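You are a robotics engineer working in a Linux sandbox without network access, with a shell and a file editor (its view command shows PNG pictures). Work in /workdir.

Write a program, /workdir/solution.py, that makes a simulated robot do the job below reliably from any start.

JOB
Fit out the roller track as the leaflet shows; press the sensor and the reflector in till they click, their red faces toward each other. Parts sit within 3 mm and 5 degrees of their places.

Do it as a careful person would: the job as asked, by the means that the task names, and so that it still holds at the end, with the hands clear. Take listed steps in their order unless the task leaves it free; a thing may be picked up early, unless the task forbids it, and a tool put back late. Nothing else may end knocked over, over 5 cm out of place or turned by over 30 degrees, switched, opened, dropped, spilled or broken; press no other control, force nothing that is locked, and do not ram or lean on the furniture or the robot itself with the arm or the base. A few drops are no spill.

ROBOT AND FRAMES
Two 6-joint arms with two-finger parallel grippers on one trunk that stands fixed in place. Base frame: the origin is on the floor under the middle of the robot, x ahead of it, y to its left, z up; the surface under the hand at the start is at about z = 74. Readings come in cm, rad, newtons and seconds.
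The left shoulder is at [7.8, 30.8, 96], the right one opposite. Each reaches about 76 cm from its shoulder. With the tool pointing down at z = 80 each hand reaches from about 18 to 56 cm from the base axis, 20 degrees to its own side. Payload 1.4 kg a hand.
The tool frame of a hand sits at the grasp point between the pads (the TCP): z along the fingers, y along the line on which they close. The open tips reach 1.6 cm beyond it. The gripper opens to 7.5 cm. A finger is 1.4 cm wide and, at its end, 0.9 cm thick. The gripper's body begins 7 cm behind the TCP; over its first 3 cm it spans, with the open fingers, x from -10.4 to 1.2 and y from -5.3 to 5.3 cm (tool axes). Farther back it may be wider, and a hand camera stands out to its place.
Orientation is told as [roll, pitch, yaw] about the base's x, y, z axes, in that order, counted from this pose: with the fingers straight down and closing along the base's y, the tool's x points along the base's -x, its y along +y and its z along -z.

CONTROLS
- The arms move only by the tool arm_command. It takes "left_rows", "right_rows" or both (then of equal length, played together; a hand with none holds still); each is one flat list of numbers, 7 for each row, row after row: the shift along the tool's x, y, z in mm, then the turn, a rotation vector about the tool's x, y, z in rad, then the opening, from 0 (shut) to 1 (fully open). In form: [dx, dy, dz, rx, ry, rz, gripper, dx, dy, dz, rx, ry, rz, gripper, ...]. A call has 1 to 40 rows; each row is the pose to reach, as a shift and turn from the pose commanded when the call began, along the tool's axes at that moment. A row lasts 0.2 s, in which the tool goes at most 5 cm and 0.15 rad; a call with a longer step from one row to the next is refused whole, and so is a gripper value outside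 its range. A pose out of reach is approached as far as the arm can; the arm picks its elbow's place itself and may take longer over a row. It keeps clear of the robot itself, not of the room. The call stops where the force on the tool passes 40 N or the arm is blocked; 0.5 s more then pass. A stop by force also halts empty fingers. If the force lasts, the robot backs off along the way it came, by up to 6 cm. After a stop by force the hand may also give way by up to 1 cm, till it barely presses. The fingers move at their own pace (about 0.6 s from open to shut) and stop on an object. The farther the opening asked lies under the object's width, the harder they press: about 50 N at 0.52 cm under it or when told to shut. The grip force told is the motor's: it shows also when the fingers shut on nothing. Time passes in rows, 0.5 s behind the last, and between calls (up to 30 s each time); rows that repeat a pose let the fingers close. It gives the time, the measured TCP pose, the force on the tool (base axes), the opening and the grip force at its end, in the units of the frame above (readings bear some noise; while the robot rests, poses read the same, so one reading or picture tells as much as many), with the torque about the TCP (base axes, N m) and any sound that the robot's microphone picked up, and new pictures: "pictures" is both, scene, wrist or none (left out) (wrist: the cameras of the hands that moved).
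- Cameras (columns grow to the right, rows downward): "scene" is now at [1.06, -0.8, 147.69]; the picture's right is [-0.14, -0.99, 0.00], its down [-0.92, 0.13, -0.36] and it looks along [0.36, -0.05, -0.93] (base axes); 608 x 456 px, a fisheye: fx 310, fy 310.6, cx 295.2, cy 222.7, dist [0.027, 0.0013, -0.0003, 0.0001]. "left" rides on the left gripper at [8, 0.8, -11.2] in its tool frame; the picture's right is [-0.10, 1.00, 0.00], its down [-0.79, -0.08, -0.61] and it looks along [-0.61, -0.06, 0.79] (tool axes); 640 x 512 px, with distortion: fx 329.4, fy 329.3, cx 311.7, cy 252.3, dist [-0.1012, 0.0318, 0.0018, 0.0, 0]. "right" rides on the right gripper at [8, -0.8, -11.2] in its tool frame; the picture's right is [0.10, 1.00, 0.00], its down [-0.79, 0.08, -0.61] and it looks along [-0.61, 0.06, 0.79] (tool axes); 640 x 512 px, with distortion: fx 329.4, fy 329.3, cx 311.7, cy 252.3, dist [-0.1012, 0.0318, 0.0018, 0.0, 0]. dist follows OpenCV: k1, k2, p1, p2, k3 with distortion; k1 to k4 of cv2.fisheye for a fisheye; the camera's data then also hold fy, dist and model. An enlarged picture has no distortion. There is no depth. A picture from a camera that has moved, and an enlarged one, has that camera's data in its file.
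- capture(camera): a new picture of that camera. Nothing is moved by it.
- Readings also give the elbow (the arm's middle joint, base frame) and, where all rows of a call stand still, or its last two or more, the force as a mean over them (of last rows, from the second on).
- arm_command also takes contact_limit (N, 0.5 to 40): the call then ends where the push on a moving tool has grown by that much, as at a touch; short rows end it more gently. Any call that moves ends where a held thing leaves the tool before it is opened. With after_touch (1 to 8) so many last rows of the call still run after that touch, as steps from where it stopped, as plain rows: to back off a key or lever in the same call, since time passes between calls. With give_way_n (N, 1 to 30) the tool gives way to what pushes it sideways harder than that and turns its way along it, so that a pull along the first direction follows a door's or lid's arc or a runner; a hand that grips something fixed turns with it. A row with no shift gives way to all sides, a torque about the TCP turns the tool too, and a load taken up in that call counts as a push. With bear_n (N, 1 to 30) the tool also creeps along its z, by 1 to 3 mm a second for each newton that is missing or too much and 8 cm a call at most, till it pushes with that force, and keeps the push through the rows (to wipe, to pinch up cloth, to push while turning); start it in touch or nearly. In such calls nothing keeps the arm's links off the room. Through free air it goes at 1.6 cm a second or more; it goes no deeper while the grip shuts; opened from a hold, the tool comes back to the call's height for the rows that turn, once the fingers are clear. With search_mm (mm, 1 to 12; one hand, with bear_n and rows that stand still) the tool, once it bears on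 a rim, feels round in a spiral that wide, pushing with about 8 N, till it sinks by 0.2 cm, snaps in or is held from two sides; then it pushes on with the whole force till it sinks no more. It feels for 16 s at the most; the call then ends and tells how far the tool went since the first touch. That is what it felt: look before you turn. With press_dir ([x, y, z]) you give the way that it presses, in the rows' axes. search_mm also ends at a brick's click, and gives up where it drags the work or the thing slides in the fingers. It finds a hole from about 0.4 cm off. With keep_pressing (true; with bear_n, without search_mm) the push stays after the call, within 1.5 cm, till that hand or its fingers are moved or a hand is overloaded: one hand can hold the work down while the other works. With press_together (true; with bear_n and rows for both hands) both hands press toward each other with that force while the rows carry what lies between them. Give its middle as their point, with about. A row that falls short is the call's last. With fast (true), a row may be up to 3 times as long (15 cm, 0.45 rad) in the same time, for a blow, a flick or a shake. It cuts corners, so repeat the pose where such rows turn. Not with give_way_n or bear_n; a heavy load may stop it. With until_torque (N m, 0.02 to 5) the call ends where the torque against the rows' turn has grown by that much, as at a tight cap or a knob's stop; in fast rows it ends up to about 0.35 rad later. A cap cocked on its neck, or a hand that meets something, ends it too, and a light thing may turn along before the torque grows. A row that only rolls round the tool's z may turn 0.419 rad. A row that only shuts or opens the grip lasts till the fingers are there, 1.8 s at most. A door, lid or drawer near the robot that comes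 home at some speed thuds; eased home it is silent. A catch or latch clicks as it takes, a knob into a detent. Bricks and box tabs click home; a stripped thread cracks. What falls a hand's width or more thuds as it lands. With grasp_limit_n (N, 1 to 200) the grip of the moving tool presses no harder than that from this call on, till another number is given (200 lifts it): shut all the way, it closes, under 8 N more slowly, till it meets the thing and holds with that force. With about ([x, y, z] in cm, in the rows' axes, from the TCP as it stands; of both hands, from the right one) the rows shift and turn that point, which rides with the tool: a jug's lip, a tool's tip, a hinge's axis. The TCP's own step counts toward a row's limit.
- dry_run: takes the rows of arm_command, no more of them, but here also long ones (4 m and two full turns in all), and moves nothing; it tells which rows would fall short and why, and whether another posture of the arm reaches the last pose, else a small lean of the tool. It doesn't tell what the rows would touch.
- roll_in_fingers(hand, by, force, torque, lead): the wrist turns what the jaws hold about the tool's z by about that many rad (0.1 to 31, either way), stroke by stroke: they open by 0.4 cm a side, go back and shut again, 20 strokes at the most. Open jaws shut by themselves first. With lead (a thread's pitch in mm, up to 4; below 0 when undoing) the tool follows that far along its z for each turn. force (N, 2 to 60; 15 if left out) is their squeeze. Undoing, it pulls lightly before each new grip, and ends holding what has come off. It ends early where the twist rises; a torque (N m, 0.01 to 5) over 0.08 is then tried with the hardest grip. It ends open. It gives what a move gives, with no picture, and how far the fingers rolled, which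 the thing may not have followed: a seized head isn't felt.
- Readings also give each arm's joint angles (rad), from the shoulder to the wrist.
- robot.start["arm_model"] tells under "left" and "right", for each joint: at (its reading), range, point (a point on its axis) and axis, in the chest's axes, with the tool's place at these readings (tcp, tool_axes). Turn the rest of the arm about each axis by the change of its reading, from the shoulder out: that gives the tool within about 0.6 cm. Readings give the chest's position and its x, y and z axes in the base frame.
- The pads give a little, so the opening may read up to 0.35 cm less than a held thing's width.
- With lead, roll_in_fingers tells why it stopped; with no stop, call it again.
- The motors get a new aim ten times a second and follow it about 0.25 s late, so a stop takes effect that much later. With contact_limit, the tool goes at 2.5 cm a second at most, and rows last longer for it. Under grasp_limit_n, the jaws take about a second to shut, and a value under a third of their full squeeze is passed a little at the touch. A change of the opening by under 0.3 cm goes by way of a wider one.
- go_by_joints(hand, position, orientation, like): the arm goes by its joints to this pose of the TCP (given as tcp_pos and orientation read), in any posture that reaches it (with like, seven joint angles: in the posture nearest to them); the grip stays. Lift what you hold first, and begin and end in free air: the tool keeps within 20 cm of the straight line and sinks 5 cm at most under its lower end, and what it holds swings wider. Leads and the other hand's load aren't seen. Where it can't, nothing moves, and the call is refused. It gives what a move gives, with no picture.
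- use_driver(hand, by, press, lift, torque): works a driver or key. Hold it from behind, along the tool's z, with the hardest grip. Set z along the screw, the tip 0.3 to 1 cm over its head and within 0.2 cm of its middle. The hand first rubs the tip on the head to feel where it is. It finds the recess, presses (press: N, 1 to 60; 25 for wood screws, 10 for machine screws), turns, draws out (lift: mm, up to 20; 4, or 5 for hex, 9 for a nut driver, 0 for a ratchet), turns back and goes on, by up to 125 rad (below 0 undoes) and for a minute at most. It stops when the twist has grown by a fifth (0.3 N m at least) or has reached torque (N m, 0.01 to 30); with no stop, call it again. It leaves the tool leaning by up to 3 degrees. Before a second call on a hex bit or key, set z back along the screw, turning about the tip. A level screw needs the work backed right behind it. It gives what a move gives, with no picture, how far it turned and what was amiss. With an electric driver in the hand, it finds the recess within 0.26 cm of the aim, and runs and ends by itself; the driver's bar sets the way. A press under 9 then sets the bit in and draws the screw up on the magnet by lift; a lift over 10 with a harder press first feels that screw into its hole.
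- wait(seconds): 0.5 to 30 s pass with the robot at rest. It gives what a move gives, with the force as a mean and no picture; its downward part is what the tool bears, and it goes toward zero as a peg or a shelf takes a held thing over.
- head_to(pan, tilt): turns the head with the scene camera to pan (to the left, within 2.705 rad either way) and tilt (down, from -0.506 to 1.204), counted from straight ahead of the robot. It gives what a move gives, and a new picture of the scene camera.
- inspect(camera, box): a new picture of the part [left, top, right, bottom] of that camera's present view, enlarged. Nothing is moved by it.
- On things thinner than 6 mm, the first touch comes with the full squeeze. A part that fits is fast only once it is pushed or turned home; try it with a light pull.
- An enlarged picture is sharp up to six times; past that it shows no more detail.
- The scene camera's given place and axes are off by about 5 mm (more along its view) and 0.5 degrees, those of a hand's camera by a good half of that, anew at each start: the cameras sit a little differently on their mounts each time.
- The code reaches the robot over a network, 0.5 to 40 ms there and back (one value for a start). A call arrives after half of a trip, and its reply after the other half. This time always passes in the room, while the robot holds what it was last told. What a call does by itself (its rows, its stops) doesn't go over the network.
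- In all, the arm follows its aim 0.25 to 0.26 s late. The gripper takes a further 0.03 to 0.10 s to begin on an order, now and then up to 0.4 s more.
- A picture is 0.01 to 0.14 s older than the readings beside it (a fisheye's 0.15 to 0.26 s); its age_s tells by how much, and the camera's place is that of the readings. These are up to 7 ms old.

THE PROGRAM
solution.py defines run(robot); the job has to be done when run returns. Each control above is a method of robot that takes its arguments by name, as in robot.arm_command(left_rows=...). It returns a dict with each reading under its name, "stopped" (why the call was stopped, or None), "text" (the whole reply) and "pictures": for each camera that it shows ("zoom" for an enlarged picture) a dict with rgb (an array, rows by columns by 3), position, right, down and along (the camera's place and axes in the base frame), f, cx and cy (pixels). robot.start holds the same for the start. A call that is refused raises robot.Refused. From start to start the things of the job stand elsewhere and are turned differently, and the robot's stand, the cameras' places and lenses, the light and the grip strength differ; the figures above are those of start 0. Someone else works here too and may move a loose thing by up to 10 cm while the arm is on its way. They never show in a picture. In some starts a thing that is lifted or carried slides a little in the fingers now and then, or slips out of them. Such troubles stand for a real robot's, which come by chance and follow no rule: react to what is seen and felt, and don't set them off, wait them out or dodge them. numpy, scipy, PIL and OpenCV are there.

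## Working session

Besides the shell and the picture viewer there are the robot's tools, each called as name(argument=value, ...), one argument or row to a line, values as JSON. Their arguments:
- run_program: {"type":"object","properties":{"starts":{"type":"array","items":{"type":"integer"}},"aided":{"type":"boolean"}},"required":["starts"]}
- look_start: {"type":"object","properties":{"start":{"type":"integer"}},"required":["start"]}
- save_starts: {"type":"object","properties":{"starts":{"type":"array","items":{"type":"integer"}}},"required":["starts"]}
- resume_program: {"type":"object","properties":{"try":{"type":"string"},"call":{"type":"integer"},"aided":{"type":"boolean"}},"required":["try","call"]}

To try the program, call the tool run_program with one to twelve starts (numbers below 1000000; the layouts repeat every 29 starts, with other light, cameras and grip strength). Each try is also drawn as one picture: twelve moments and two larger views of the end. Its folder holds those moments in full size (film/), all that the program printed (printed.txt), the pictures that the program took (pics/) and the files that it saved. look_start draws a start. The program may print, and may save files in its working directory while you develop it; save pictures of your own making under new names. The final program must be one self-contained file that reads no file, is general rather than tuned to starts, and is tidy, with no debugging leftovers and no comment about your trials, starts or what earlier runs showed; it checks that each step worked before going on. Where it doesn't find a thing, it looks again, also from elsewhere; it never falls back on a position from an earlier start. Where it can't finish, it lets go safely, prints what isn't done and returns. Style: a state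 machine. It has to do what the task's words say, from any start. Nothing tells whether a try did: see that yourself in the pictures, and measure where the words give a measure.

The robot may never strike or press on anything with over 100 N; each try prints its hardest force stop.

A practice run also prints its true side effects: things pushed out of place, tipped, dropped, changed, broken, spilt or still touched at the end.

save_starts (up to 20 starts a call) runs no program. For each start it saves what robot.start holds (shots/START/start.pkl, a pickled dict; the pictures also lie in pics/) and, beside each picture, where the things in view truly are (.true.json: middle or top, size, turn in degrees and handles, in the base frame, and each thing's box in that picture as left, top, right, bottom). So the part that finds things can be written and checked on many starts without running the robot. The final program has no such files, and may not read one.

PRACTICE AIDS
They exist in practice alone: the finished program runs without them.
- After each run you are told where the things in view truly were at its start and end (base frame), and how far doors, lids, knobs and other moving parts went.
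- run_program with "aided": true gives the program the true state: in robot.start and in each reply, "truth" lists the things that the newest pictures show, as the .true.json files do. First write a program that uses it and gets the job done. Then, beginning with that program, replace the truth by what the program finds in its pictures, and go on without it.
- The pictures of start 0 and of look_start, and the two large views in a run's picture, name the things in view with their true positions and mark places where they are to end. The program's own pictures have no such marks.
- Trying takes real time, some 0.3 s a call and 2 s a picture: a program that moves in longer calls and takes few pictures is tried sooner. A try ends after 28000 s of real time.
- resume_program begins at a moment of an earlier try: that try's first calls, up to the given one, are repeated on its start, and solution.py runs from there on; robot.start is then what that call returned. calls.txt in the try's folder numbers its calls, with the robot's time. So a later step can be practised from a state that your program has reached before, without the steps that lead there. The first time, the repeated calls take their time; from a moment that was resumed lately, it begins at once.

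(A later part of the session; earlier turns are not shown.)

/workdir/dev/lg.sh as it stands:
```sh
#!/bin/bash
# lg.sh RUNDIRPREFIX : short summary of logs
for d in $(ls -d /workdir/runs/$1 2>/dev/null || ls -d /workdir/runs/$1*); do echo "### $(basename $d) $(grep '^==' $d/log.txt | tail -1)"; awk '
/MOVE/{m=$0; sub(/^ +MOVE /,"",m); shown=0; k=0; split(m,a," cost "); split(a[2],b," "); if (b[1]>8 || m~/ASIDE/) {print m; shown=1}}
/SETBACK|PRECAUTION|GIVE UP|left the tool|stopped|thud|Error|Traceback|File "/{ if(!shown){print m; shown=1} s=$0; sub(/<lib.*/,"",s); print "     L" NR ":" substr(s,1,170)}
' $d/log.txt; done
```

run_program(
  starts=[1,8,9,12],
)

```text
start 1: the program ran to its end; ended at 1093 s after 615 calls; force stops 0; side effects: none; picture: runs/024_start1/film.png
truly, at the start (base frame, cm): steel roller middle [45.3, 7.3, 75.9], turned -160.0 degrees; steel roller middle [60.6, 34.5, 75.5], turned -110.0 degrees; brake roller middle [40.1, 55.9, 75.1], turned 97.0 degrees; steel roller middle [47.1, 34.2, 75.7], turned -28.0 degrees; steel roller middle [69.6, 45.1, 75.1], turned 122.0 degrees; brake roller middle [32.2, 12.3, 75.1], turned -7.0 degrees; steel roller middle [55.0, 42.1, 75.7], turned 89.0 degrees; side guide middle [45.8, -16.5, 74.9], turned 0.0 degrees; side guide middle [51.4, -21.6, 74.9], turned 0.0 degrees; end stop middle [54.7, -29.8, 77.6], turned -90.0 degrees; light sensor middle [50.6, -12.1, 76.1], turned -94.0 degrees; reflector middle [43.7, -6.1, 77.2], turned 30.0 degrees; blanking block middle [28.5, -55.0, 75.7], turned -90.0 degrees; solenoid valve middle [18.5, -55.0, 76.3], turned -90.0 degrees; solenoid valve middle [38.5, -59.0, 76.3], turned -90.0 degrees; solenoid valve middle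 [28.5, -63.0, 76.3], turned -90.0 degrees
truly, at the end (base frame, cm): steel roller middle [44.7, 6.0, 78.5], turned -90.0 degrees; steel roller middle [44.8, 10.0, 78.5], turned -90.0 degrees; brake roller middle [44.7, 2.0, 78.5], turned 90.0 degrees; steel roller middle [44.8, 22.0, 78.5], turned -90.0 degrees; steel roller middle [44.8, 18.0, 78.5], turned 90.0 degrees; brake roller middle [44.7, 14.0, 78.5], turned 90.0 degrees; steel roller middle [44.7, -2.0, 78.5], turned 90.0 degrees; side guide middle [39.5, 10.0, 80.4], turned 90.0 degrees; side guide middle [49.9, 10.1, 80.4], turned 90.0 degrees; end stop middle [44.8, -5.5, 79.8], turned -90.0 degrees; light sensor middle [37.0, -2.0, 81.5], turned -89.0 degrees; reflector middle [52.0, -2.0, 81.8], turned -90.0 degrees; solenoid valve middle [18.5, -55.0, 76.3], turned -90.0 degrees; solenoid valve middle [18.5, -63.0, 76.3], turned -90.0 degrees; blanking block middle [28.5, -55.0, 75.7], turned -90.0 degrees; solenoid valve middle [28.5, -63.0, 76.3], turned -90.0 degrees
The roller track is fitted out.

start 8: the program ran to its end; ended at 1276 s after 600 calls; force stops 0; side effects: none; picture: runs/024_start8/film.png
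truly, at the start (base frame, cm): steel roller middle [34.1, 11.3, 75.1], turned 2.0 degrees; steel roller middle [37.1, 41.4, 75.1], turned 88.0 degrees; brake roller middle [63.5, 22.1, 75.1], turned -134.0 degrees; steel roller middle [47.7, 37.8, 75.6], turned 9.0 degrees; steel roller middle [53.4, 25.5, 75.7], turned -17.0 degrees; brake roller middle [43.1, -6.9, 75.9], turned 171.0 degrees; steel roller middle [47.3, 14.2, 75.1], turned 107.0 degrees; side guide middle [47.0, -31.4, 74.9], turned 0.0 degrees; side guide middle [58.5, -38.8, 74.9], turned -8.0 degrees; end stop middle [54.7, -44.8, 77.6], turned -90.0 degrees; light sensor middle [38.5, -36.4, 76.1], turned -170.0 degrees; reflector middle [55.8, -16.1, 76.4], turned 101.0 degrees; blanking block middle [28.5, -70.0, 75.7], turned -90.0 degrees; solenoid valve middle [18.5, -70.0, 76.3], turned -90.0 degrees; solenoid valve middle [38.5, -74.0, 76.3], turned -90.0 degrees; solenoid valve middle [28.5, -78.0, 76.3], turned -90.0 degrees
truly, at the end (base frame, cm): steel roller middle [44.7, 2.9, 78.5], turned 90.0 degrees; steel roller middle [44.7, 6.9, 78.5], turned 90.0 degrees; brake roller middle [44.6, -13.0, 78.5], turned -90.0 degrees; steel roller middle [44.8, -9.1, 78.5], turned -90.0 degrees; steel roller middle [44.8, -5.1, 78.5], turned -90.0 degrees; brake roller middle [44.8, -1.0, 78.5], turned -90.0 degrees; steel roller middle [44.8, -17.0, 78.5], turned 90.0 degrees; side guide middle [49.9, -5.0, 80.4], turned 90.0 degrees; side guide middle [39.5, -5.0, 80.4], turned 90.0 degrees; end stop middle [44.8, -20.6, 79.8], turned -90.0 degrees; light sensor middle [37.0, -17.0, 81.5], turned -90.0 degrees; reflector middle [55.8, -16.1, 76.4], turned 101.0 degrees; solenoid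 valve middle [18.5, -70.0, 76.3], turned -90.0 degrees; solenoid valve middle [18.5, -78.0, 76.3], turned -90.0 degrees; blanking block middle [28.5, -70.0, 75.7], turned -90.0 degrees; solenoid valve middle [28.5, -78.0, 76.3], turned -90.0 degrees
Setback: the steel roller is not where it was seen.
Setback: the hand does not get to the steel roller.
Setback: the side guide slipped out of the fingers.
Setback: the reflector is not where it was seen.
Setback: the reflector is not where it was seen.
Setback: the reflector is not where it was seen.
Setback: no reflector can be gripped.
Giving up: no reflector can be gripped.
Not fitted: 1 x reflector.

start 9: the program ran to its end; ended at 1069 s after 614 calls; force stops 0; side effects: none; picture: runs/024_start9/film.png
truly, at the start (base frame, cm): steel roller middle [30.7, 29.5, 75.4], turned 160.0 degrees; steel roller middle [37.1, 55.8, 75.1], turned -76.0 degrees; brake roller middle [55.6, 39.0, 75.5], turned 81.0 degrees; steel roller middle [62.5, 32.8, 75.1], turned -71.0 degrees; steel roller middle [45.4, 30.9, 75.6], turned -29.0 degrees; brake roller middle [52.0, 49.4, 75.8], turned -74.0 degrees; steel roller middle [47.9, 44.4, 75.7], turned -90.0 degrees; side guide middle [43.7, -17.2, 74.9], turned 0.0 degrees; side guide middle [47.3, -24.4, 74.9], turned -180.0 degrees; end stop middle [49.7, -29.8, 77.6], turned -90.0 degrees; light sensor middle [42.2, -6.7, 76.9], turned -41.0 degrees; reflector middle [49.2, -20.6, 76.4], turned -165.0 degrees; blanking block middle [23.5, -55.0, 75.7], turned -90.0 degrees; solenoid valve middle [33.5, -59.0, 76.3], turned -90.0 degrees; solenoid valve middle [23.5, -63.0, 76.3], turned -90.0 degrees; leaflet middle [62.5, 6.6, 87.3],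 turned -92.0 degrees
truly, at the end (base frame, cm): steel roller middle [39.7, 9.9, 78.5], turned 90.0 degrees; steel roller middle [39.7, -2.0, 78.5], turned -90.0 degrees; brake roller middle [39.7, 2.0, 78.5], turned 90.0 degrees; steel roller middle [39.8, 18.0, 78.5], turned -90.0 degrees; steel roller middle [39.7, 5.9, 78.5], turned -90.0 degrees; brake roller middle [39.8, 14.0, 78.5], turned -90.0 degrees; steel roller middle [39.8, 22.0, 78.5], turned -90.0 degrees; side guide middle [34.5, 10.0, 80.4], turned 90.0 degrees; side guide middle [44.9, 10.0, 80.4], turned -90.0 degrees; end stop middle [39.6, -5.6, 79.8], turned -90.0 degrees; light sensor middle [32.0, -2.0, 81.5], turned -90.0 degrees; reflector middle [47.0, -2.0, 81.8], turned -90.0 degrees; solenoid valve middle [13.5, -55.0, 76.3], turned -90.0 degrees; solenoid valve middle [13.5, -63.0, 76.3], turned -90.0 degrees; blanking block middle [23.5, -55.0, 75.7], turned -90.0 degrees; solenoid valve middle [23.5, -63.0, 76.3], turned -90.0 degrees
Setback: the sensor is hard to see in the hand.
Setback: the steel roller slipped out of the fingers.
Setback: the sensor did not go in.
The roller track is fitted out.

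start 12: the program ran to its end; ended at 1130 s after 635 calls; force stops 0; side effects: none; picture: runs/024_start12/film.png
truly, at the start (base frame, cm): steel roller middle [50.4, 5.9, 75.1], turned -180.0 degrees; steel roller middle [35.5, 29.2, 75.7], turned -90.0 degrees; brake roller middle [26.5, 7.3, 75.1], turned -177.0 degrees; steel roller middle [42.0, 35.5, 75.1], turned 65.0 degrees; steel roller middle [37.4, 10.0, 75.4], turned 62.0 degrees; brake roller middle [62.0, 15.6, 75.1], turned -130.0 degrees; side guide middle [44.7, -36.9, 74.9], turned -4.0 degrees; side guide middle [49.4, -42.8, 74.9], turned 2.0 degrees; end stop middle [49.7, -49.8, 77.6], turned -90.0 degrees; light sensor middle [61.1, -50.1, 76.1], turned 53.0 degrees; reflector middle [32.1, -42.4, 76.4], turned -68.0 degrees; blanking block middle [23.5, -75.0, 75.7], turned -90.0 degrees; solenoid valve middle [33.5, -79.0, 76.3], turned -90.0 degrees; solenoid valve middle [23.5, -83.0, 76.3], turned -90.0 degrees
truly, at the end (base frame, cm): steel roller middle [39.8, -14.1, 78.5], turned -90.0 degrees; steel roller middle [39.7, -2.0, 78.5], turned -90.0 degrees; brake roller middle [39.7, -18.1, 78.5], turned 90.0 degrees; steel roller middle [39.8, -10.1, 78.5], turned 90.0 degrees; steel roller middle [39.8, -22.1, 78.5], turned 90.0 degrees; brake roller middle [39.7, -6.0, 78.5], turned 90.0 degrees; steel roller middle [39.7, 1.9, 78.5], turned -90.0 degrees; side guide middle [44.9, -10.0, 80.4], turned 90.0 degrees; side guide middle [34.5, -10.0, 80.4], turned 90.0 degrees; end stop middle [39.8, -25.6, 79.8], turned -90.0 degrees; light sensor middle [32.0, -22.0, 81.5], turned -89.0 degrees; reflector middle [47.0, -22.0, 81.8], turned -90.0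 degrees; solenoid valve middle [13.5, -75.0, 76.3], turned -90.0 degrees; blanking block middle [23.5, -75.0, 75.7], turned -90.0 degrees; solenoid valve middle [13.5, -83.0, 76.3], turned -90.0 degrees; pallet box middle [35.5, 56.0, 75.8], turned -90.0 degrees
Setback: the brake roller is not where it was seen.
Setback: the side guide did not go in.
Setback: the side guide slipped out of the fingers.
The roller track is fitted out.
```

```bash
cd /workdir; dev/lg.sh 024; cat dev/show.py; tail -60 runs/024_start8/log.txt | cut -c1-200
```

```text
### 024_start1 == finish call 615 t 1093 real 769
steel roller left from [0.6 -1.5 1.9] to [-4.2 29.1 1.7] ASIDE cost 14.7 tilt 22/22 spin 0 pad [-1.6 0.0] depth 1.75 gap 0.80/1.30
reflector right from [-1.0 -14.8 3.7] to [1.3 -38.5 1.8] ASIDE cost -0.7 tilt 7/7 spin 0 pad [0.0 -0.1] depth 0.88 gap 1.30/0.80
steel roller left from [25.1 36.4 1.1] to [0.0 9.3 4.5] cost 9.4 tilt 45/45 spin 0 pad [0.0 0.0] depth 1.40 gap 1.30/0.50
### 024_start12 == finish call 635 t 1130 real 792
brake roller left from [22.3 26.9 1.1] to [0.0 5.3 4.5] cost 4.2 tilt 37/37 spin 0 pad [-1.6 0.0] depth 1.25 gap 1.30/1.30
     L105:  # SETBACK the brake roller is not where it was seen
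side guide right from [4.9 -25.6 1.0] to [5.2 1.3 6.4] cost 1.0 tilt 7/7 spin 0 pad [0.0 -3.2] depth 1.20 gap 1.30/1.30
     L568:  # SETBACK the side guide did not go in
side guide right from [9.7 -31.5 0.9] to [-5.2 1.3 6.4] cost 1.4 tilt 0/0 spin 0 pad [0.0 -3.2] depth 1.20 gap 1.30/1.30
     L636:  c409 r n6  at[6.44 -31.79 12.69] lag[0.11 -0.04 0.76] w0.01 F[2 -0 1] stopped in row 6 (right hand): the held thing left the tool; the commanded pose is now the measure
     L638:  # SETBACK the side guide slipped out of the fingers
sensor right from [21.2 -38.6 2.6] to [-4.0 -38.5 1.8] ASIDE cost 1.0 tilt 29/29 spin 0 pad [-0.2 0.0] depth 1.01 gap 1.30/1.30
### 024_start8 == finish call 599 t 1260 real 1053
brake roller left from [-1.6 -0.6 1.9] to [0.0 5.3 4.5] cost 11.6 tilt 30/29 spin -6 pad [-1.6 0.0] depth 1.55 gap 0.50/1.30
steel roller right from [2.6 20.4 1.1] to [0.0 -10.7 4.5] cost 14.8 tilt 38/37 spin -6 pad [0.0 0.0] depth 1.75 gap 0.25/0.50
     L426:  # PRECAUTION ('new grip', 
steel roller right from [2.6 20.5 1.1] to [0.0 -10.7 4.5] cost 16.2 tilt 45/45 spin 0 pad [1.6 0.0] depth 1.55 gap 0.25/0.50
     L433:  # SETBACK the steel roller is not where it was seen
steel roller right from [2.6 20.5 1.1] to [0.0 -10.7 4.5] cost 11.6 tilt 37/37 spin -6 pad [-1.7 0.0] depth 1.75 gap 1.30/0.50
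     L448:  # PRECAUTION ('new grip', 
steel roller right from [2.6 20.5 1.1] to [0.0 -10.7 4.5] cost 14.2 tilt 38/37 spin -6 pad [0.0 0.0] depth 1.75 gap 0.80/0.50
     L452:  # SETBACK the hand does not get to the steel roller
steel roller right from [2.6 20.5 1.1] to [0.0 -10.7 4.5] cost 16.2 tilt 45/45 spin 0 pad [1.6 0.0] depth 1.55 gap 0.25/0.50
side guide right from [2.2 -25.1 1.0] to [5.2 1.3 6.4] cost 2.1 tilt 15/15 spin 0 pad [0.0 -4.2] depth 1.35 gap 1.30/1.30
     L550:  # SETBACK the side guide slipped out of the fingers
     L552:  c350 r n16  at[-2.07 -25.74 10.10] lag[-38.53 -25.14 15.59] w0.00 F[-1 -0 1] stopped in row 1 (right hand): the held thing left the tool; the commanded pose is now the 
reflector right from [11.3 -10.1 3.0] to [1.3 -38.5 1.8] ASIDE cost 1.5 tilt 19/7 spin 10 pad [-0.1 0.0] depth 1.28 gap 1.30/1.30
     L841:  # PRECAUTION look again
reflector right from [11.3 -10.1 3.0] to [1.3 -38.5 1.8] ASIDE cost 1.5 tilt 19/7 spin 10 pad [-0.1 0.0] depth 1.28 gap 1.30/1.30
     L849:  # SETBACK the reflector is not where it was seen
     L864:  # PRECAUTION look at the reflector
     L871:  # PRECAUTION look at the reflector
reflector right from [-2.4 2.3 8.7] to [1.3 -38.5 1.8] ASIDE cost -1.0 tilt 65/22 spin 79 pad [0.0 -0.2] depth 0.92 gap 1.30/1.30
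     L885:  # SETBACK the reflector is not where it was seen
reflector right from [-0.4 9.1 7.8] to [7.4 -10.7 6.2] cost 2.4 tilt 28/37 spin -9 pad [0.0 0.4] depth 1.87 gap 1.30/1.30
     L898:  # SETBACK the reflector is not where it was seen
     L908:  # SETBACK no reflector can be gripped
     L918:  # GIVE UP no reflector can be gripped
### 024_start9 == finish call 614 t 1068 real 767
sensor right from [2.7 -15.1 3.5] to [-4.0 -38.5 1.8] ASIDE cost 6.8 tilt 29/29 spin 0 pad [0.0 0.1] depth 2.37 gap 0.50/1.30
     L67:  # SETBACK the sensor is hard to see in the hand
steel roller left from [8.2 35.7 1.7] to [0.0 -10.7 4.5] cost 3.0 tilt 7/7 spin 0 pad [0.0 0.0] depth 1.10 gap 1.30/0.50
     L250:  c161 l n19  at[7.78 17.23 9.96] lag[-8.12 -27.93 3.40] w0.00 F[3 0 1] stopped in row 10 (left hand): the held thing left the tool; the commanded pose is now the measure
     L252:  # SETBACK the steel roller slipped out of the fingers
steel roller left from [22.8 24.1 1.1] to [0.0 9.3 4.5] cost 14.5 tilt 26/22 spin -13 pad [0.8 0.0] depth 1.75 gap 0.80/0.50
sensor right from [-3.8 -38.5 3.4] to [-7.4 -10.7 6.2] cost 0.1 tilt 0/0 spin 0 pad [0.0 0.0] depth 0.96 gap 1.30/0.80
     L847:  # SETBACK the sensor did not go in
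# show.py RUN n n n ... [-c] crop to the fitted shape; [-r] raw without dots -> pics/show.png
from tk import *
def rec(run,n): return pickle.load(open(sorted(glob.glob(f'/workdir/runs/{run}*'))[0]+'/dbg/f%03d.pkl'%int(n),'rb'))
def view(d):
    v=View(dict(rgb=cv2.imdecode(d['jpg'],1),f=d['f'],cx=d['centre'][0],cy=d['centre'][1]),d['camera'],d['tint']); v.nearness=cv2.imdecode(d['near'],-1).astype(np.float32)/1000; v.void=9.*(v.nearness>8).astype(np.float32); return v
if __name__=='__main__':
    a=[x for x in sys.argv[1:] if x[0]!='-']; ims=[]; S=next((int(x[2:]) for x in sys.argv if x.startswith('-s')),480)
    for n in a[1:]:
        run=a[0]
        if ':' in n: run,n=n.split(':')
        d=rec(run,n); im=cv2.imdecode(d['jpg'],1); uv=d['uv']; lo=np.zeros(2,int)
        if '-c' in sys.argv and len(uv):
            lo=np.maximum(uv.min(0)-35,0).astype(int); hi=(uv.max(0)+35).astype(int); im=im[lo[1]:hi[1],lo[0]:hi[0]]
        k=S/max(im.shape[:2]); im=cv2.resize(im,None,fx=k,fy=k,interpolation=cv2.INTER_AREA if k<1 else cv2.INTER_CUBIC)
        if '-r' not in sys.argv:
            for u,w in (uv-lo+.5)*k-.5: cv2.circle(im,(int(u*16),int(w*16)),9,(255,0,255),-1,cv2.LINE_AA,4)
        cv2.putText(im,'%s %s'%(n,d['name']),(3,12),0,.45,(255,255,0)); ims.append(im)
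    save('show.png',tile(ims,min(len(ims),max(1,1500//S))))
== choose call 553 t 1134 real 925
== tell_face call 553 t 1134 real 925
  # PRECAUTION look at the reflector
  c554 l n36  at[-40.94 62.56 25.57] lag[-0.12 -0.19 0.02] w7.49 F[0 -0 0] 
  c555 r n31  at[-2.38 -7.60 18.47] lag[-0.09 0.03 -0.17] w7.52 F[2 0 0] 
  f189 locate e0.79 p1.00 s0.24 at[0.08 0.02 -0.07][-0.2 -0.2 0.1] sd[0.008 0.013 0.024]
  f190 part reflector e0.37 p0.70 s1.00 at[-0.32 2.78 8.82][-74.1 -60.0 81.8] sd[0.042 0.211 0.204]
== choose call 556 t 1156 real 934
== tell_face call 556 t 1156 real 935
  # PRECAUTION look at the reflector
  c557 r n7  at[-7.44 1.45 19.75] lag[-0.03 0.10 0.38] w7.52 F[2 1 1] 
  f191 locate e0.81 p1.00 s0.29 at[0.09 0.02 -0.00][-0.2 -0.2 0.1] sd[0.010 0.015 0.034]
  f192 part reflector e0.33 p0.70 s1.00 at[-0.47 2.32 8.63][-74.0 -64.1 79.7] sd[0.019 0.095 0.270]
== choose call 558 t 1160 real 937
  MOVE reflector right from [-2.4 2.3 8.7] to [1.3 -38.5 1.8] ASIDE cost -1.0 tilt 65/22 spin 79 pad [0.0 -0.2] depth 0.92 gap 1.30/1.30
== approach call 558 t 1160 real 942
  c559 r n21  at[-3.17 2.27 16.08] lag[-0.07 -0.03 -0.22] w3.68 F[1 -1 2] 
  f193 locate e0.68 p1.00 s0.06 at[0.02 0.14 0.01][0.1 -0.1 0.0] sd[0.086 0.041 0.036]
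  f194 part reflector e0.43 p0.70 s0.96 at[-0.41 1.91 8.35][76.8 -56.7 -83.7] sd[0.160 0.024 0.045]
== grasp call 560 t 1170 real 947
  c561 r n8  at[-3.22 1.91 11.74] lag[-0.02 -0.09 -0.24] w3.68 F[0 1 2] 
  f195 locate e0.50 p1.00 s0.03 at[0.03 0.00 0.09][0.0 0.0 -0.0] sd[0.166 0.162 0.059]
  f196 part reflector e0.29 p0.70 s0.84 at[-0.31 0.55 9.23][78.6 -43.8 -91.6] sd[0.383 0.047 0.054]
  # SETBACK the reflector is not where it was seen
== survey call 562 t 1173 real 949
  c563 r n3  at[-3.37 1.80 12.62] lag[0.13 0.01 0.39] w3.68 F[-1 -1 -2] 
  c564 r n23  at[-40.68 -50.75 25.38] lag[0.00 -0.18 0.46] w3.68 F[0 -1 -1] 
  f197 survey ref [-0.4 9.1 7.8] m0.33
== calibrate call 573 t 1181 real 970
== look_around call 573 t 1181 real 970
== choose call 573 t 1181 real 970
  MOVE reflector right from [-0.4 9.1 7.8] to [7.4 -10.7 6.2] cost 2.4 tilt 28/37 spin -9 pad [0.0 0.4] depth 1.87 gap 1.30/1.30
== approach call 573 t 1181 real 970
  c574 r n24  at[-0.89 9.39 16.68] lag[0.03 -0.10 -0.28] w3.68 F[4 4 1] 
  f198 locate e0.67 p1.00 s0.22 at[-0.02 0.15 0.13][0.0 0.3 0.1] sd[0.016 0.015 0.023]
  f199 part reflector e0.27 p0.70 s0.96 at[-1.09 9.51 5.32][-13.7 -5.1 -111.9] sd[0.172 0.050 0.182]
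  # SETBACK the reflector is not where it was seen
== survey call 575 t 1197 real 976
  c576 r n24  at[-40.73 -51.00 25.19] lag[-0.07 0.02 0.19] w3.68 F[0 -6 3] 
  f200 survey 
== calibrate call 585 t 1204 real 998
== look_around call 585 t 1204 real 998
  c586 l n35  at[-5.19 10.71 18.74] lag[-0.12 -0.52 0.18] w7.49 F[-1 1 -2] 
  f201 locate e0.74 p1.00 s0.29 at[0.21 0.17 -0.12][0.2 -0.2 0.0] sd[0.008 0.011 0.022]
  f202 survey ref [-1.9 14.0 7.1] m0.36
== choose call 587 t 1224 real 1014
  # SETBACK no reflector can be gripped
== survey call 587 t 1224 real 1014
  c588 l n35  at[-40.99 62.31 25.38] lag[-0.12 -0.03 0.20] w7.49 F[1 0 -1] 
  f203 survey 
== calibrate call 597 t 1241 real 1038
== look_around call 597 t 1241 real 1038
  c598 l n34  at[-5.11 14.02 18.65] lag[-0.03 -0.35 0.13] w7.49 F[-4 3 -1] 
  f204 locate e0.75 p1.00 s0.25 at[0.00 0.08 -0.20][0.2 -0.1 -0.2] sd[0.008 0.012 0.020]
  f205 survey ref [1.5 14.0 7.9] m0.33
== choose call 599 t 1260 real 1052
  # GIVE UP no reflector can be gripped
== give_up call 599 t 1260 real 1053
== finish call 599 t 1260 real 1053
  c600 l n34  at[-41.12 62.32 25.48] lag[-0.11 -0.09 0.08] w7.49 F[0 2 0] 
```

View /workdir/runs/024_start8/film.png

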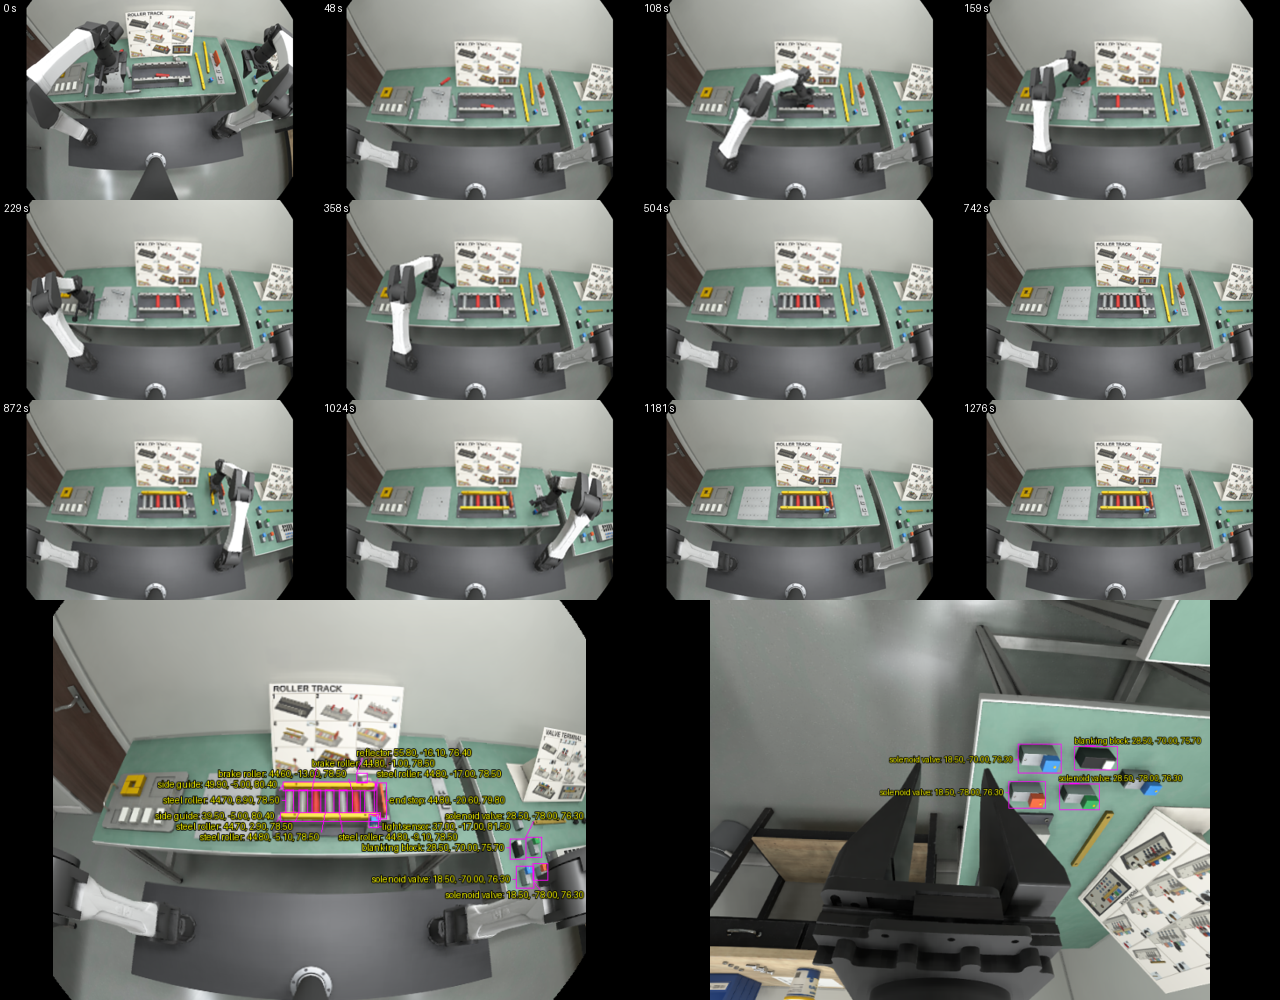

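```bash
cd /workdir; grep -n "survey" runs/024_start8/log.txt | head -12 | cut -c1-400; sed -n 826,862p runs/024_start8/log.txt | cut -c1-200; cat src/30_vision.py
```

```text
7:== survey call 5 t 8 real 11
8:  f003 survey sid [13.7 -32.5 1.0] m0.80; sid [2.2 -25.1 1.0] m0.74; end [10.0 -38.5 5.0] m0.67; ste [2.6 20.5 1.1] m0.64; ste [8.7 31.8 1.7] m0.64; bra [18.8 28.4 1.1] m0.60; ste [-7.5 47.7 1.1] m0.57; ste [3.1 44.2 1.5] m0.57; bra [-1.6 -0.6 1.9] m0.57; sen [-6.1 -30.4 2.6] m0.61; ste [-10.7 17.6 1.1] m0.33
31:  f014 survey sid [13.7 -32.5 1.0] m0.80; sid [2.2 -25.1 1.0] m0.74; end [10.0 -38.5 5.0] m0.67; ste [2.6 20.5 1.1] m0.64; ste [8.7 31.8 1.7] m0.64; bra [18.8 28.4 1.1] m0.60; ste [-7.5 47.7 1.1] m0.57; ste [3.1 44.2 1.5] m0.57; bra [-1.6 -0.6 1.9] m0.57; sen [-6.1 -30.4 2.6] m0.61; ste [-10.7 17.6 1.1] m0.33; ref [11.0 -9.8 2.9] m0.48
434:== survey call 274 t 531 real 440
436:  f097 survey sid [13.7 -32.5 1.0] m0.80; sid [2.2 -25.1 1.0] m0.74; end [10.0 -38.5 5.0] m0.67; sen [-6.1 -30.4 2.6] m0.61; ste [2.6 20.5 1.1] m0.44
441:  f099 survey sid [13.7 -32.5 1.0] m0.80; sid [2.2 -25.1 1.0] m0.74; end [10.0 -38.5 5.0] m0.67; sen [-6.1 -30.4 2.6] m0.61; ste [2.6 20.5 1.1] m0.44; ref [11.0 -9.7 2.9] m0.55
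551:== survey call 349 t 737 real 632
554:  f121 survey sid [13.7 -32.5 1.0] m0.78; sid [2.0 -25.8 1.0] m0.74; end [10.0 -38.5 5.0] m0.67; sen [-6.1 -30.4 2.6] m0.63
559:  f123 survey sid [13.7 -32.5 1.0] m0.78; sid [2.0 -25.8 1.0] m0.74; end [10.0 -38.5 5.0] m0.67; sen [-6.1 -30.4 2.6] m0.63
562:  f125 survey sid [13.7 -32.5 1.0] m0.78; sid [2.0 -25.8 1.0] m0.74; end [10.0 -38.5 5.0] m0.67; sen [-6.1 -30.4 2.6] m0.63; ref [11.3 -10.1 3.0] m0.54
850:== survey call 538 t 1088 real 874
852:  f184 survey 
  c530 r n13  at[-7.33 -10.71 13.78] lag[0.07 -0.01 0.48] w3.61 F[-0 -0 -1] 
== check call 530 t 1075 real 860
  f176 locate e0.70 p1.00 s0.36 at[-0.05 -0.01 0.03][-0.0 0.1 0.1] sd[0.010 0.010 0.016]
  f177 part sensor e0.75 p0.88 s1.00 at[-7.39 -10.71 6.17][-0.0 -0.2 -0.0] sd[0.035 0.018 0.065]
  # placed [-0.01 0.01 0.03][0.0 0.2 0.0]
== choose call 531 t 1075 real 861
  MOVE reflector right from [11.3 -10.1 3.0] to [1.3 -38.5 1.8] ASIDE cost 1.5 tilt 19/7 spin 10 pad [-0.1 0.0] depth 1.28 gap 1.30/1.30
== approach call 531 t 1075 real 863
  c532 r n9  at[11.15 -9.46 11.91] lag[-0.17 -0.45 -0.72] w5.61 F[-5 -2 1] 
  f178 locate e0.37 p1.00 s0.03 at[-0.46 -0.20 -0.20][-0.1 0.4 0.0] sd[0.039 0.033 0.100]
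  f179 part reflector e0.70 p0.85 s0.52 at[10.46 -10.02 0.76][-0.1 -0.0 -167.9] sd[0.082 0.039 0.108]
== grasp call 533 t 1080 real 866
  c534 r n7  at[8.86 -10.74 5.91] lag[0.42 0.00 0.17] w5.61 F[3 2 -2] 
  f180 locate e0.15 p1.00 s0.05 at[0.14 -0.13 0.10][-0.2 -0.2 0.3] sd[0.078 0.038 0.120]
  f181 part reflector e0.53 p0.70 s0.65 at[12.24 -11.25 1.55][-5.7 7.1 -170.6] sd[0.121 0.032 0.156]
  # PRECAUTION look again
== choose call 535 t 1083 real 869
  MOVE reflector right from [11.3 -10.1 3.0] to [1.3 -38.5 1.8] ASIDE cost 1.5 tilt 19/7 spin 10 pad [-0.1 0.0] depth 1.28 gap 1.30/1.30
== approach call 535 t 1083 real 871
  c536 r n6  at[8.17 -11.78 11.24] lag[-0.25 0.01 0.83] w5.61 F[5 2 -3] 
  c537 r n4  at[11.18 -9.93 11.63] lag[-0.20 0.02 -0.44] w5.61 F[-5 -2 -0] 
  f182 locate e0.21 p1.00 s0.07 at[0.72 0.10 0.12][0.2 -0.6 -0.4] sd[0.060 0.033 0.120]
  f183 part reflector e0.32 p0.70 s0.69 at[11.64 -9.31 0.98][-0.1 0.0 -171.7] sd[0.092 0.046 0.113]
  # SETBACK the reflector is not where it was seen
== survey call 538 t 1088 real 874
  c539 r n22  at[-40.57 -51.12 25.54] lag[-0.09 0.23 0.14] w5.61 F[1 -2 1] 
  f184 survey 
== calibrate call 548 t 1095 real 895
== look_around call 548 t 1095 real 895
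  c549 r n23  at[8.56 -9.76 14.94] lag[0.10 -0.01 -0.10] w7.52 F[-11 -5 -2] 
  f185 locate e0.74 p1.00 s0.17 at[0.03 0.00 -0.01][-0.2 -0.0 0.2] sd[0.012 0.018 0.027]
  f186 survey 
  c551 r n23  at[-40.84 -51.07 25.34] lag[-0.02 0.22 0.17] w7.52 F[2 -7 3] 
  c552 l n36  at[-4.92 3.61 19.00] lag[-0.19 -0.43 0.12] w7.49 F[4 -3 1] 
  f187 locate e0.77 p1.00 s0.28 at[0.09 -0.04 -0.07][0.2 -0.3 -0.1] sd[0.008 0.013 0.022]
  f188 survey ref [-1.7 2.2 7.7] m0.35
== choose call 553 t 1134 real 925
# ------------------------------------------------------------------------------------ vision


def camera_pose(picture):
    axes = np.array([picture["right"], picture["down"], picture["along"]]).T
    return pose(picture["position"], Rotation.from_matrix(axes).as_matrix())


def lens(picture, rays):
    """Pixels of the camera's own, distorted picture for rays in its axes."""
    x, y = rays[..., 0] / rays[..., 2], rays[..., 1] / rays[..., 2]
    k, square = picture.get("dist"), x * x + y * y
    if picture.get("model") == "fisheye":
        radius = np.sqrt(square) + 1e-12
        angle = np.arctan(radius)
        scale = angle * np.polyval([k[3], k[2], k[1], k[0], 1], angle**2) / radius
        x, y = x * scale, y * scale
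    elif k is not None:
        scale = np.polyval([k[4], k[1], k[0], 1], square)
        x, y = (x * scale + 2 * k[2] * x * y + k[3] * (square + 2 * x * x),
                y * scale + 2 * k[3] * x * y + k[2] * (square + 2 * y * y))
    return np.stack([picture["f"] * x + picture["cx"], picture.get("fy", picture["f"]) * y + picture["cy"]], -1)


def sample(image, pixels, how=cv2.INTER_LINEAR, outside=0.0):
    """The image's values at an array of pixels."""
    flat = pixels.reshape(-1, 2).astype(np.float32)
    padded = np.pad(flat, ((0, -len(flat) % 256 + 256), (0, 0))).reshape(-1, 256, 2)
    values = cv2.remap(image, padded, None, how, borderValue=(outside,) * 4)
    return values.reshape((-1,) + image.shape[2:])[:len(flat)].reshape(pixels.shape[:-1] + image.shape[2:])


def ramp(values, zero, one):
    return np.clip((values - zero) / (one - zero), 0, 1)


def mosaic(wide, pieces, f=1300.0):
    """One picture out of enlarged pieces of a wide one, with their brightness evened out."""
    frames = [np.array([[-p["cx"], -p["cy"]], [p["rgb"].shape[1] - p["cx"], p["rgb"].shape[0] - p["cy"]]]) * f / p["f"] for p in pieces]
    low, high = np.min(frames, (0, 1)), np.max(frames, (0, 1))
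    columns, rows = (high - low).astype(int)
    total, weight = np.zeros((rows, columns, 3), np.float32), np.full((rows, columns, 1), 1e-6, np.float32)
    for piece in pieces:
        height, width = piece["rgb"].shape[:2]
        probes = lattice(span(8, width - 8, 12), span(8, height - 8, 12), [0])
        rays = (probes - (piece["cx"], piece["cy"], -piece["f"])) / piece["f"]
        gain = np.median((sample(wide["rgb"], lens(wide, rays)) + 1.0) / (sample(piece["rgb"], probes[:, :2]) + 1.0), 0)
        scale = f / piece["f"]
        warp = np.array([[scale, 0, -low[0] - scale * piece["cx"]], [0, scale, -low[1] - scale * piece["cy"]]])
        feather = np.minimum.outer(*[np.minimum(np.arange(n), np.arange(n)[::-1]) ** 2 for n in (height, width)]).astype(np.float32)
        feather = cv2.warpAffine(feather, warp, (columns, rows))[..., None]
        total += feather * gain * cv2.warpAffine(piece["rgb"], warp, (columns, rows), flags=cv2.INTER_CUBIC, borderMode=cv2.BORDER_REPLICATE)
        weight += feather
    return {"rgb": np.clip(total / weight, 0, 255).astype(np.uint8), "f": f, "cx": -low[0], "cy": -low[1], "blank": weight[..., 0] < 9}


def doubled(normals):
    """Directions with their angle doubled, so that opposite ones become equal."""
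    return np.c_[normals[:, 0] ** 2 - normals[:, 1] ** 2, 2 * normals[:, 0] * normals[:, 1]].astype(np.float32)


class View:
    """A picture with its lens distortion removed, the camera's pose, and what blocks its sight."""

    def __init__(self, picture, camera, tint=(1, 1, 1)):
        border = 0 if picture.get("dist") is None else 24
        rows, columns = picture["rgb"].shape[:2]
        self.camera, self.tint, self.f = camera, np.float32(tint), float(picture["f"])
        self.centre = np.array([picture["cx"], picture["cy"]]) + border
        self.size = (rows + 2 * border, columns + 2 * border)
        source = lens(picture, self.rays(0, self.size[0], 0, self.size[1])).astype(np.float32)
        self.rgb = cv2.remap(picture["rgb"], source, None, cv2.INTER_CUBIC, borderMode=cv2.BORDER_REPLICATE)
        self.tones = cv2.GaussianBlur(16 * np.sqrt(self.rgb.astype(np.float32) + 8), (0, 0), 0.6)
        blank = ((source < 3) | (source > (columns - 4, rows - 4))).any(-1) | picture.get("blank", False)
        self.void = 9 * blank.astype(np.float32)
        self.nearness = self.void
        self.known = np.zeros(self.size + (3,), np.float32)
        self.cache, self.least_paint = {}, 0.0

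    def rays(self, top, bottom, left, right):
        u, v = np.meshgrid(np.arange(left, right) - self.centre[0], np.arange(top, bottom) - self.centre[1])
        return np.dstack([u / self.f, v / self.f, np.ones(u.shape)]).astype(np.float32)

    @property
    def eye(self):
        return self.camera[:3, 3]

    def project(self, points):
        """Pixels and depths of world points."""
        seen = local(self.camera, points)
        depth = np.maximum(seen[..., 2], 0.2)
        return seen[..., :2] / depth[..., None] * self.f + self.centre, depth

    def block(self, things):
        """Note what stands in the way: pairs of a pose and solids. Nearness is one over depth."""
        nearness = self.void.copy()
        for frame, solids in things:
            into = inverse(self.camera) @ frame
            for solid in solids:
                pixels, depth = self.project(place(frame, solid.corners))
                low, high = np.zeros(2), np.array(self.size[::-1])
                if depth.min() > 0.2:
                    low, high = np.maximum(low, pixels.min(0)), np.minimum(high, pixels.max(0) + 2)
                (left, top), (right, bottom) = low.astype(int), high.astype(int)
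                if left >= right or top >= bottom or depth.max() <= 0.2:
                    continue
                normals = solid.normals @ into[:3, :3].T
                heights = solid.offsets - normals @ into[:3, 3]
                slopes = self.rays(top, bottom, left, right) @ (-normals / (heights[:, None] + 1e-9)).T.astype(np.float32)
                front = slopes[..., heights > 0].min(-1, initial=9)
                back = slopes[..., heights <= 0].max(-1, initial=0)
                window = nearness[top:bottom, left:right]
                np.maximum(window, np.where(front > back, front, 0), out=window)
        self.nearness = cv2.dilate(nearness, np.ones((7, 7), np.uint8))
        return self

    def explain(self, shapes, faces):
        """Note the edges of known shapes, and printed faces, so that they are not taken for parts."""
        for frame, shape in shapes:
            index = shape.edges_seen(local(frame, self.eye))
            index = index[self.shows(place(frame, shape.points[index]))]
            points, half = place(frame, shape.points[index]), shape.directions[index] @ frame[:3, :3].T
            values = doubled(self.edge_normals(points, half)[1]).tolist()
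            ends = [self.project(points + way * shape.step * shape.weights[index, None] * half)[0] for way in (-0.5, 0.5)]
            for a, b, value in zip(*np.round(ends).astype(int).tolist(), values):
                cv2.line(self.known, a, b, value + [0], 3)
        self.cache.pop("grain", None)
        for corners in faces:
            pixels, depth = self.project(corners)
            if depth.min() > 1:
                cv2.fillConvexPoly(self.known, cv2.convexHull(np.round(pixels).astype(np.int32)), (0, 0, 1))
        return self

    def novelty(self, pixels, normals):
        """How far edges at these pixels are left unexplained by what is known, from 0 to 1."""
        known = sample(self.known, pixels, cv2.INTER_NEAREST)
        return 1 - np.maximum(ramp((known[:, :2] * doubled(normals)).sum(1), 0.5, 0.8), 0.7 * known[:, 2])

    def shows(self, points, slack=0.4):
        pixels, depth = self.project(points)
        return sample(self.nearness, pixels, cv2.INTER_NEAREST, 9) * np.maximum(depth - slack, 0.2) < 1

    def edge_normals(self, points, directions):
        pixels = self.project(points)[0]
        along = unit(self.project(points + 0.02 * directions)[0] - pixels)
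        return pixels, along[..., ::-1] * (-1, 1)

    def edges_near(self, pixels, normals, reach):
        """Offset and contrast of the likeliest edge across each pixel, within `reach` pixels."""
        steps = span(-reach - 1, reach + 1, 0.5)
        lines = pixels[:, None] + steps[:, None] * normals[:, None]
        along = normals[:, None, ::-1] * (1, -1)
        profile = sum(sample(self.tones, lines + k * along, cv2.INTER_CUBIC) for k in (-1.5, 0, 1.5)) / 3
        slope = np.sqrt(((profile[:, 2:] - profile[:, :-2]) ** 2).mean(-1))
        before, here, after = slope[:, :-2], slope[:, 1:-1], slope[:, 2:]
        steps = steps[2:-2]
        merit = ((here >= before) & (here > after)) * np.sqrt(here) * np.exp(-0.5 * (steps / (0.6 * reach)) ** 2)
        best = (np.arange(len(pixels)), merit.argmax(1))
        found = merit[best] > 0
        fine = 0.25 * (before - after)[best] / np.minimum((before - 2 * here + after)[best], -1e-6)
        return steps[best[1]] + np.where(found, fine, 0), here[best] * found

    def grain(self, blur):
        """Edge direction (as a doubled angle) times edge strength, blurred by so many pixels."""
        if "grain" not in self.cache:
            dx, dy = cv2.Sobel(self.tones, -1, 1, 0) / 8, cv2.Sobel(self.tones, -1, 0, 1) / 8
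            grain = np.dstack([(dx * dx - dy * dy).mean(-1), (2 * dx * dy).mean(-1)])
            self.cache["grain"] = grain / ((dx * dx + dy * dy).mean(-1, keepdims=True) + 9) * (self.void == 0)[..., None]
            explained = np.maximum(ramp((unit(grain) * self.known[..., :2]).sum(-1), 0.5, 0.8), self.known[..., 2])
            self.cache["grain"] *= 1 - 0.85 * explained[..., None]
        return cv2.GaussianBlur(self.cache["grain"], (0, 0), blur)

    def measure_tint(self, otherwise):
        """The camera's colour cast, from the track's grey rails, if enough of them shows."""
        points = lattice([-5.7, 5.7], span(-15, 15, 0.4), [RAIL_TOP])
        colours = sample(self.rgb, self.project(points[self.shows(points)])[0]) + 1.0
        return np.float32(np.median(colours / colours.mean(1, keepdims=True), 0) if len(colours) > 30 else otherwise)

    def paint(self, name):
        """How much each pixel looks like the paint, from 0 to 1."""
        if "hsv" not in self.cache:
            self.cache["hsv"] = cv2.split(cv2.cvtColor(cv2.GaussianBlur(self.rgb / self.tint, (3, 3), 0), cv2.COLOR_RGB2HSV))
        if name not in self.cache:
            hue, saturation, value = self.cache["hsv"]
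            if name in HUES:
                middle, half = HUES[name]
                off = np.abs((hue - middle + 180) % 360 - 180)
                likeness = ramp(off, half + 6, half) * ramp(saturation, 0.35, 0.5) * ramp(value, 20, 35)
            elif name in ("black", "dark"):
                likeness = ramp(value, 85, 55) if name == "black" else ramp(value, 130, 85)
            elif name == "mat":
                likeness = ramp(np.abs(hue - 145), 55, 40) * ramp(saturation, 0.1, 0.18)
            elif name == "white":
                likeness = ramp(saturation, 0.5, 0.3) * (1 - 0.7 * self.paint("mat")) * (0.6 * ramp(value, 40, 70) + 0.4 * ramp(value, 110, 170))
            else:
                likeness = ramp(saturation, 0.32, 0.22) * (1 - self.paint("mat")) * ramp(value, 35, 60)
            self.cache[name] = likeness.astype(np.float32)
        return self.cache[name]


HUES = {"red": (0, 10), "glass": (5, 22), "orange": (13, 8), "yellow": (46, 10), "blue": (212, 14)}


class Fit:
    """A shape's pose as a view shows it."""

    def __init__(self, frame, covariance, edges=0.0, paint=0.0, share=0.0):
        self.pose, self.covariance = frame, covariance
        self.edges, self.paint, self.share = edges, paint, share

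    @property
    def merit(self):
        return self.edges * self.paint * self.share**0.3


def fit(view, shape, start, covariance, reaches=(6, 4, 3, 2, 2), expected=None):
    """Draw a shape's edges onto those of the picture, with a prior about `expected`."""
    frame, prior = start, np.linalg.inv(covariance)
    expected = start if expected is None else expected
    firmness, eye, seen = prior, np.full(3, np.inf), None
    for reach in reaches:
        if np.linalg.norm(local(frame, view.eye) - eye) > 0.4:
            eye = local(frame, view.eye)
            seen = shape.edges_seen(eye)
        index = seen[view.shows(place(frame, shape.points[seen]))]
        if len(index) < 8:
            return Fit(start, covariance)
        pixels, normals = view.edge_normals(place(frame, shape.points[index]), shape.directions[index] @ frame[:3, :3].T)
        offsets, contrast = view.edges_near(pixels, normals, reach)
        targets = pixels + offsets[:, None] * normals
        weights = shape.weights[index] * contrast**2 / (contrast**2 + 25)
        for _ in range(3):
            points = place(frame, shape.points[index])
            pixels, depth = view.project(points)
            misses = ((targets - pixels) * normals).sum(1)
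            pull = np.c_[normals * view.f, -((pixels - view.centre) * normals).sum(1)] @ view.camera[:3, :3].T / depth[:, None]
            jacobian = np.c_[pull, np.cross(points - frame[:3, 3], pull)]
            robust = weights / (1 + (misses / (0.25 * reach)) ** 2) / (0.6 * reach) ** 2
            firmness = jacobian.T @ (robust[:, None] * jacobian) + prior
            frame = nudged(frame, np.linalg.solve(firmness, jacobian.T @ (robust * misses) + prior @ gap(expected, frame)))
    counted = shape.weights[index] * view.novelty(pixels, normals)
    matched = counted * contrast**2 / (contrast**2 + 12) * np.exp(-0.5 * (misses / 0.9) ** 2)
    return Fit(frame, np.linalg.inv(firmness), all_round(pixels, normals, matched, counted),
               max(paint_match(view, shape, frame), view.least_paint), shape.weights[index].sum() / shape.weights[seen].sum())


def all_round(pixels, normals, matched, counted):
    """The share of edges that match, counting for less if one of the four sides has none."""
    outward = pixels - pixels.mean(0)
    normals = normals * np.sign((normals * outward).sum(1, keepdims=True) + 1e-9)
    along, across = np.linalg.eigh(outward.T @ outward)[1].T
    side = np.round(np.arctan2(normals @ across, normals @ along) / (np.pi / 2)).astype(int) % 4
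    shares = (np.bincount(side, matched, 4) + 0.6) / (np.bincount(side, counted, 4) + 2)
    return np.sqrt(matched.sum() / (counted.sum() + 8) * np.sqrt(np.prod(np.sort(shares)[:2])))


def paint_match(view, shape, frame):
    """How well the picture has the shape's colours where its faces would be."""
    if not len(shape.spots):
        return 1.0
    index = shape.spots_seen(local(frame, view.eye))
    index = index[view.shows(place(frame, shape.spots[index]))]
    pixels = view.project(place(frame, shape.spots[index]))[0]
    match, total = 0.0, 1e-6
    for name in np.unique(shape.paints[index]):
        values = sample(view.paint(name), pixels[shape.paints[index] == name])
        weight = np.sqrt(len(values))
        match, total = match + weight * values.mean(), total + weight
    return match / total


def outline_scores(view, grain, shape, frames):
    """How well the picture's edges agree with the shape at each of some nearby poses."""
    middle = frames[len(frames) // 2]
    index = shape.edges_seen(local(middle, view.eye))
    ticks = np.cumsum(shape.weights[index])
    index = index[np.searchsorted(ticks, np.linspace(0.5, ticks[-1] - 0.5, int(min(48 + ticks[-1] / 6, ticks[-1]))))]
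    normals = view.edge_normals(place(middle, shape.points[index]), shape.directions[index] @ middle[:3, :3].T)[1]
    into = (inverse(view.camera) @ frames).astype(np.float32)
    points = np.c_[shape.points[index], np.ones(len(index))].T.astype(np.float32)
    x, y, depth = (into[:, row] @ points for row in range(3))
    scale = view.f / np.maximum(depth, 0.5)
    u, v = x * scale + float(view.centre[0]), y * scale + float(view.centre[1])
    shown = cv2.remap(view.nearness, u, v, cv2.INTER_NEAREST, borderValue=9) * (depth - 0.4) < 1
    agreement = cv2.remap(grain, u, v, cv2.INTER_NEAREST) * shown[..., None]
    return agreement.reshape(len(frames), -1) @ doubled(normals).ravel() / (shown.sum(1) + 0.3 * len(index))


def best_apart(shape, frames, scores, count, distance):
    """The best of the poses, leaving out those that put the shape about where a better one does."""
    order = np.argsort(-scores)[:150 * count]
    size = np.abs(shape.corners).max(0)
    marks, chosen = place(frames[order], np.diag(size)), []
    while len(order) and len(chosen) < count:
        chosen.append(frames[order[0]])
        apart = np.linalg.norm(marks - marks[0], axis=2).max(1) > distance
        order, marks = order[apart], marks[apart]
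    return chosen


def fit_widely(view, shape, expected, covariance, tries=2400, count=6):
    """Fit a shape whose pose may be too far off for its edges to be matched at once.

    Random poses are scored on a blurred picture; the best are narrowed down on sharper ones.
    """
    steps = np.random.default_rng(0).multivariate_normal(np.zeros(6), 1.3 * covariance, tries)
    marks = shape.points[::len(shape.points) // 60 + 1]
    marks = marks[view.shows(place(expected, marks), slack=np.inf)]
    if not len(marks):
        return Fit(expected, covariance)
    moved = view.project(place(nudged(expected, steps[:60]), marks))[0] - view.project(place(expected, marks))[0]
    blur, starts = np.clip(np.median(np.linalg.norm(moved, axis=-1)) / 3.5, 2.0, 8.0), [expected]
    while blur > 1:
        frames = np.vstack([nudged(start, piece) for start, piece in zip(starts, np.array_split(steps, len(starts)))])
        frames[tries // 2] = expected
        scores = outline_scores(view, view.grain(blur), shape, frames)
        starts = best_apart(shape, frames, scores, 20 if 0.55 * blur > 1 else count, 0.1 * blur)
        blur, steps = 0.55 * blur, 0.45 * steps
    fits = [fit(view, shape, start, covariance, (3, 2, 2), expected) for start in starts]
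    best = max(fits, key=lambda found: found.merit)
    fits = [best] + [fit(view, shape, start, covariance, expected=expected) for start in (expected, best.pose)]
    return max(fits, key=lambda found: found.merit)


def fit_either(view, shape, beliefs, tries=2400):
    """Fit by each belief (a pose and its covariance). A later one has to fit clearly better to win."""
    fits = [fit_widely(view, shape, expected, covariance, tries) for expected, covariance in beliefs]
    return max(enumerate(fits), key=lambda entry: entry[1].merit * 0.9 ** entry[0])[1]


def search(view, shape, spots, attitudes, count, middle=np.zeros(3), step=0.3):
    """The poses at which the outline agrees best, trying every attitude with the middle at every spot."""
    spots = spots[view.shows(spots, slack=np.inf)]
    if not len(spots):
        return []
    distance = np.median(view.project(spots)[1])
    grain = view.grain(np.clip(0.55 * step * view.f / distance, 1.0, 4.0))
    cells = np.unique(np.floor(spots[:, :2] / (step * (10 + 0.4 * distance))), axis=0, return_inverse=True)[1].ravel()
    frames, scores = [], []
    for group, attitude in itertools.product(range(cells.max() + 1), attitudes):
        tried = pose(spots[cells == group] - attitude @ middle, attitude)
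        score = outline_scores(view, grain, shape, tried)
        best = np.argsort(-score)[:25]
        frames.append(tried[best])
        scores.append(score[best])
    return best_apart(shape, np.vstack(frames), np.concatenate(scores), count, 1.5)
```

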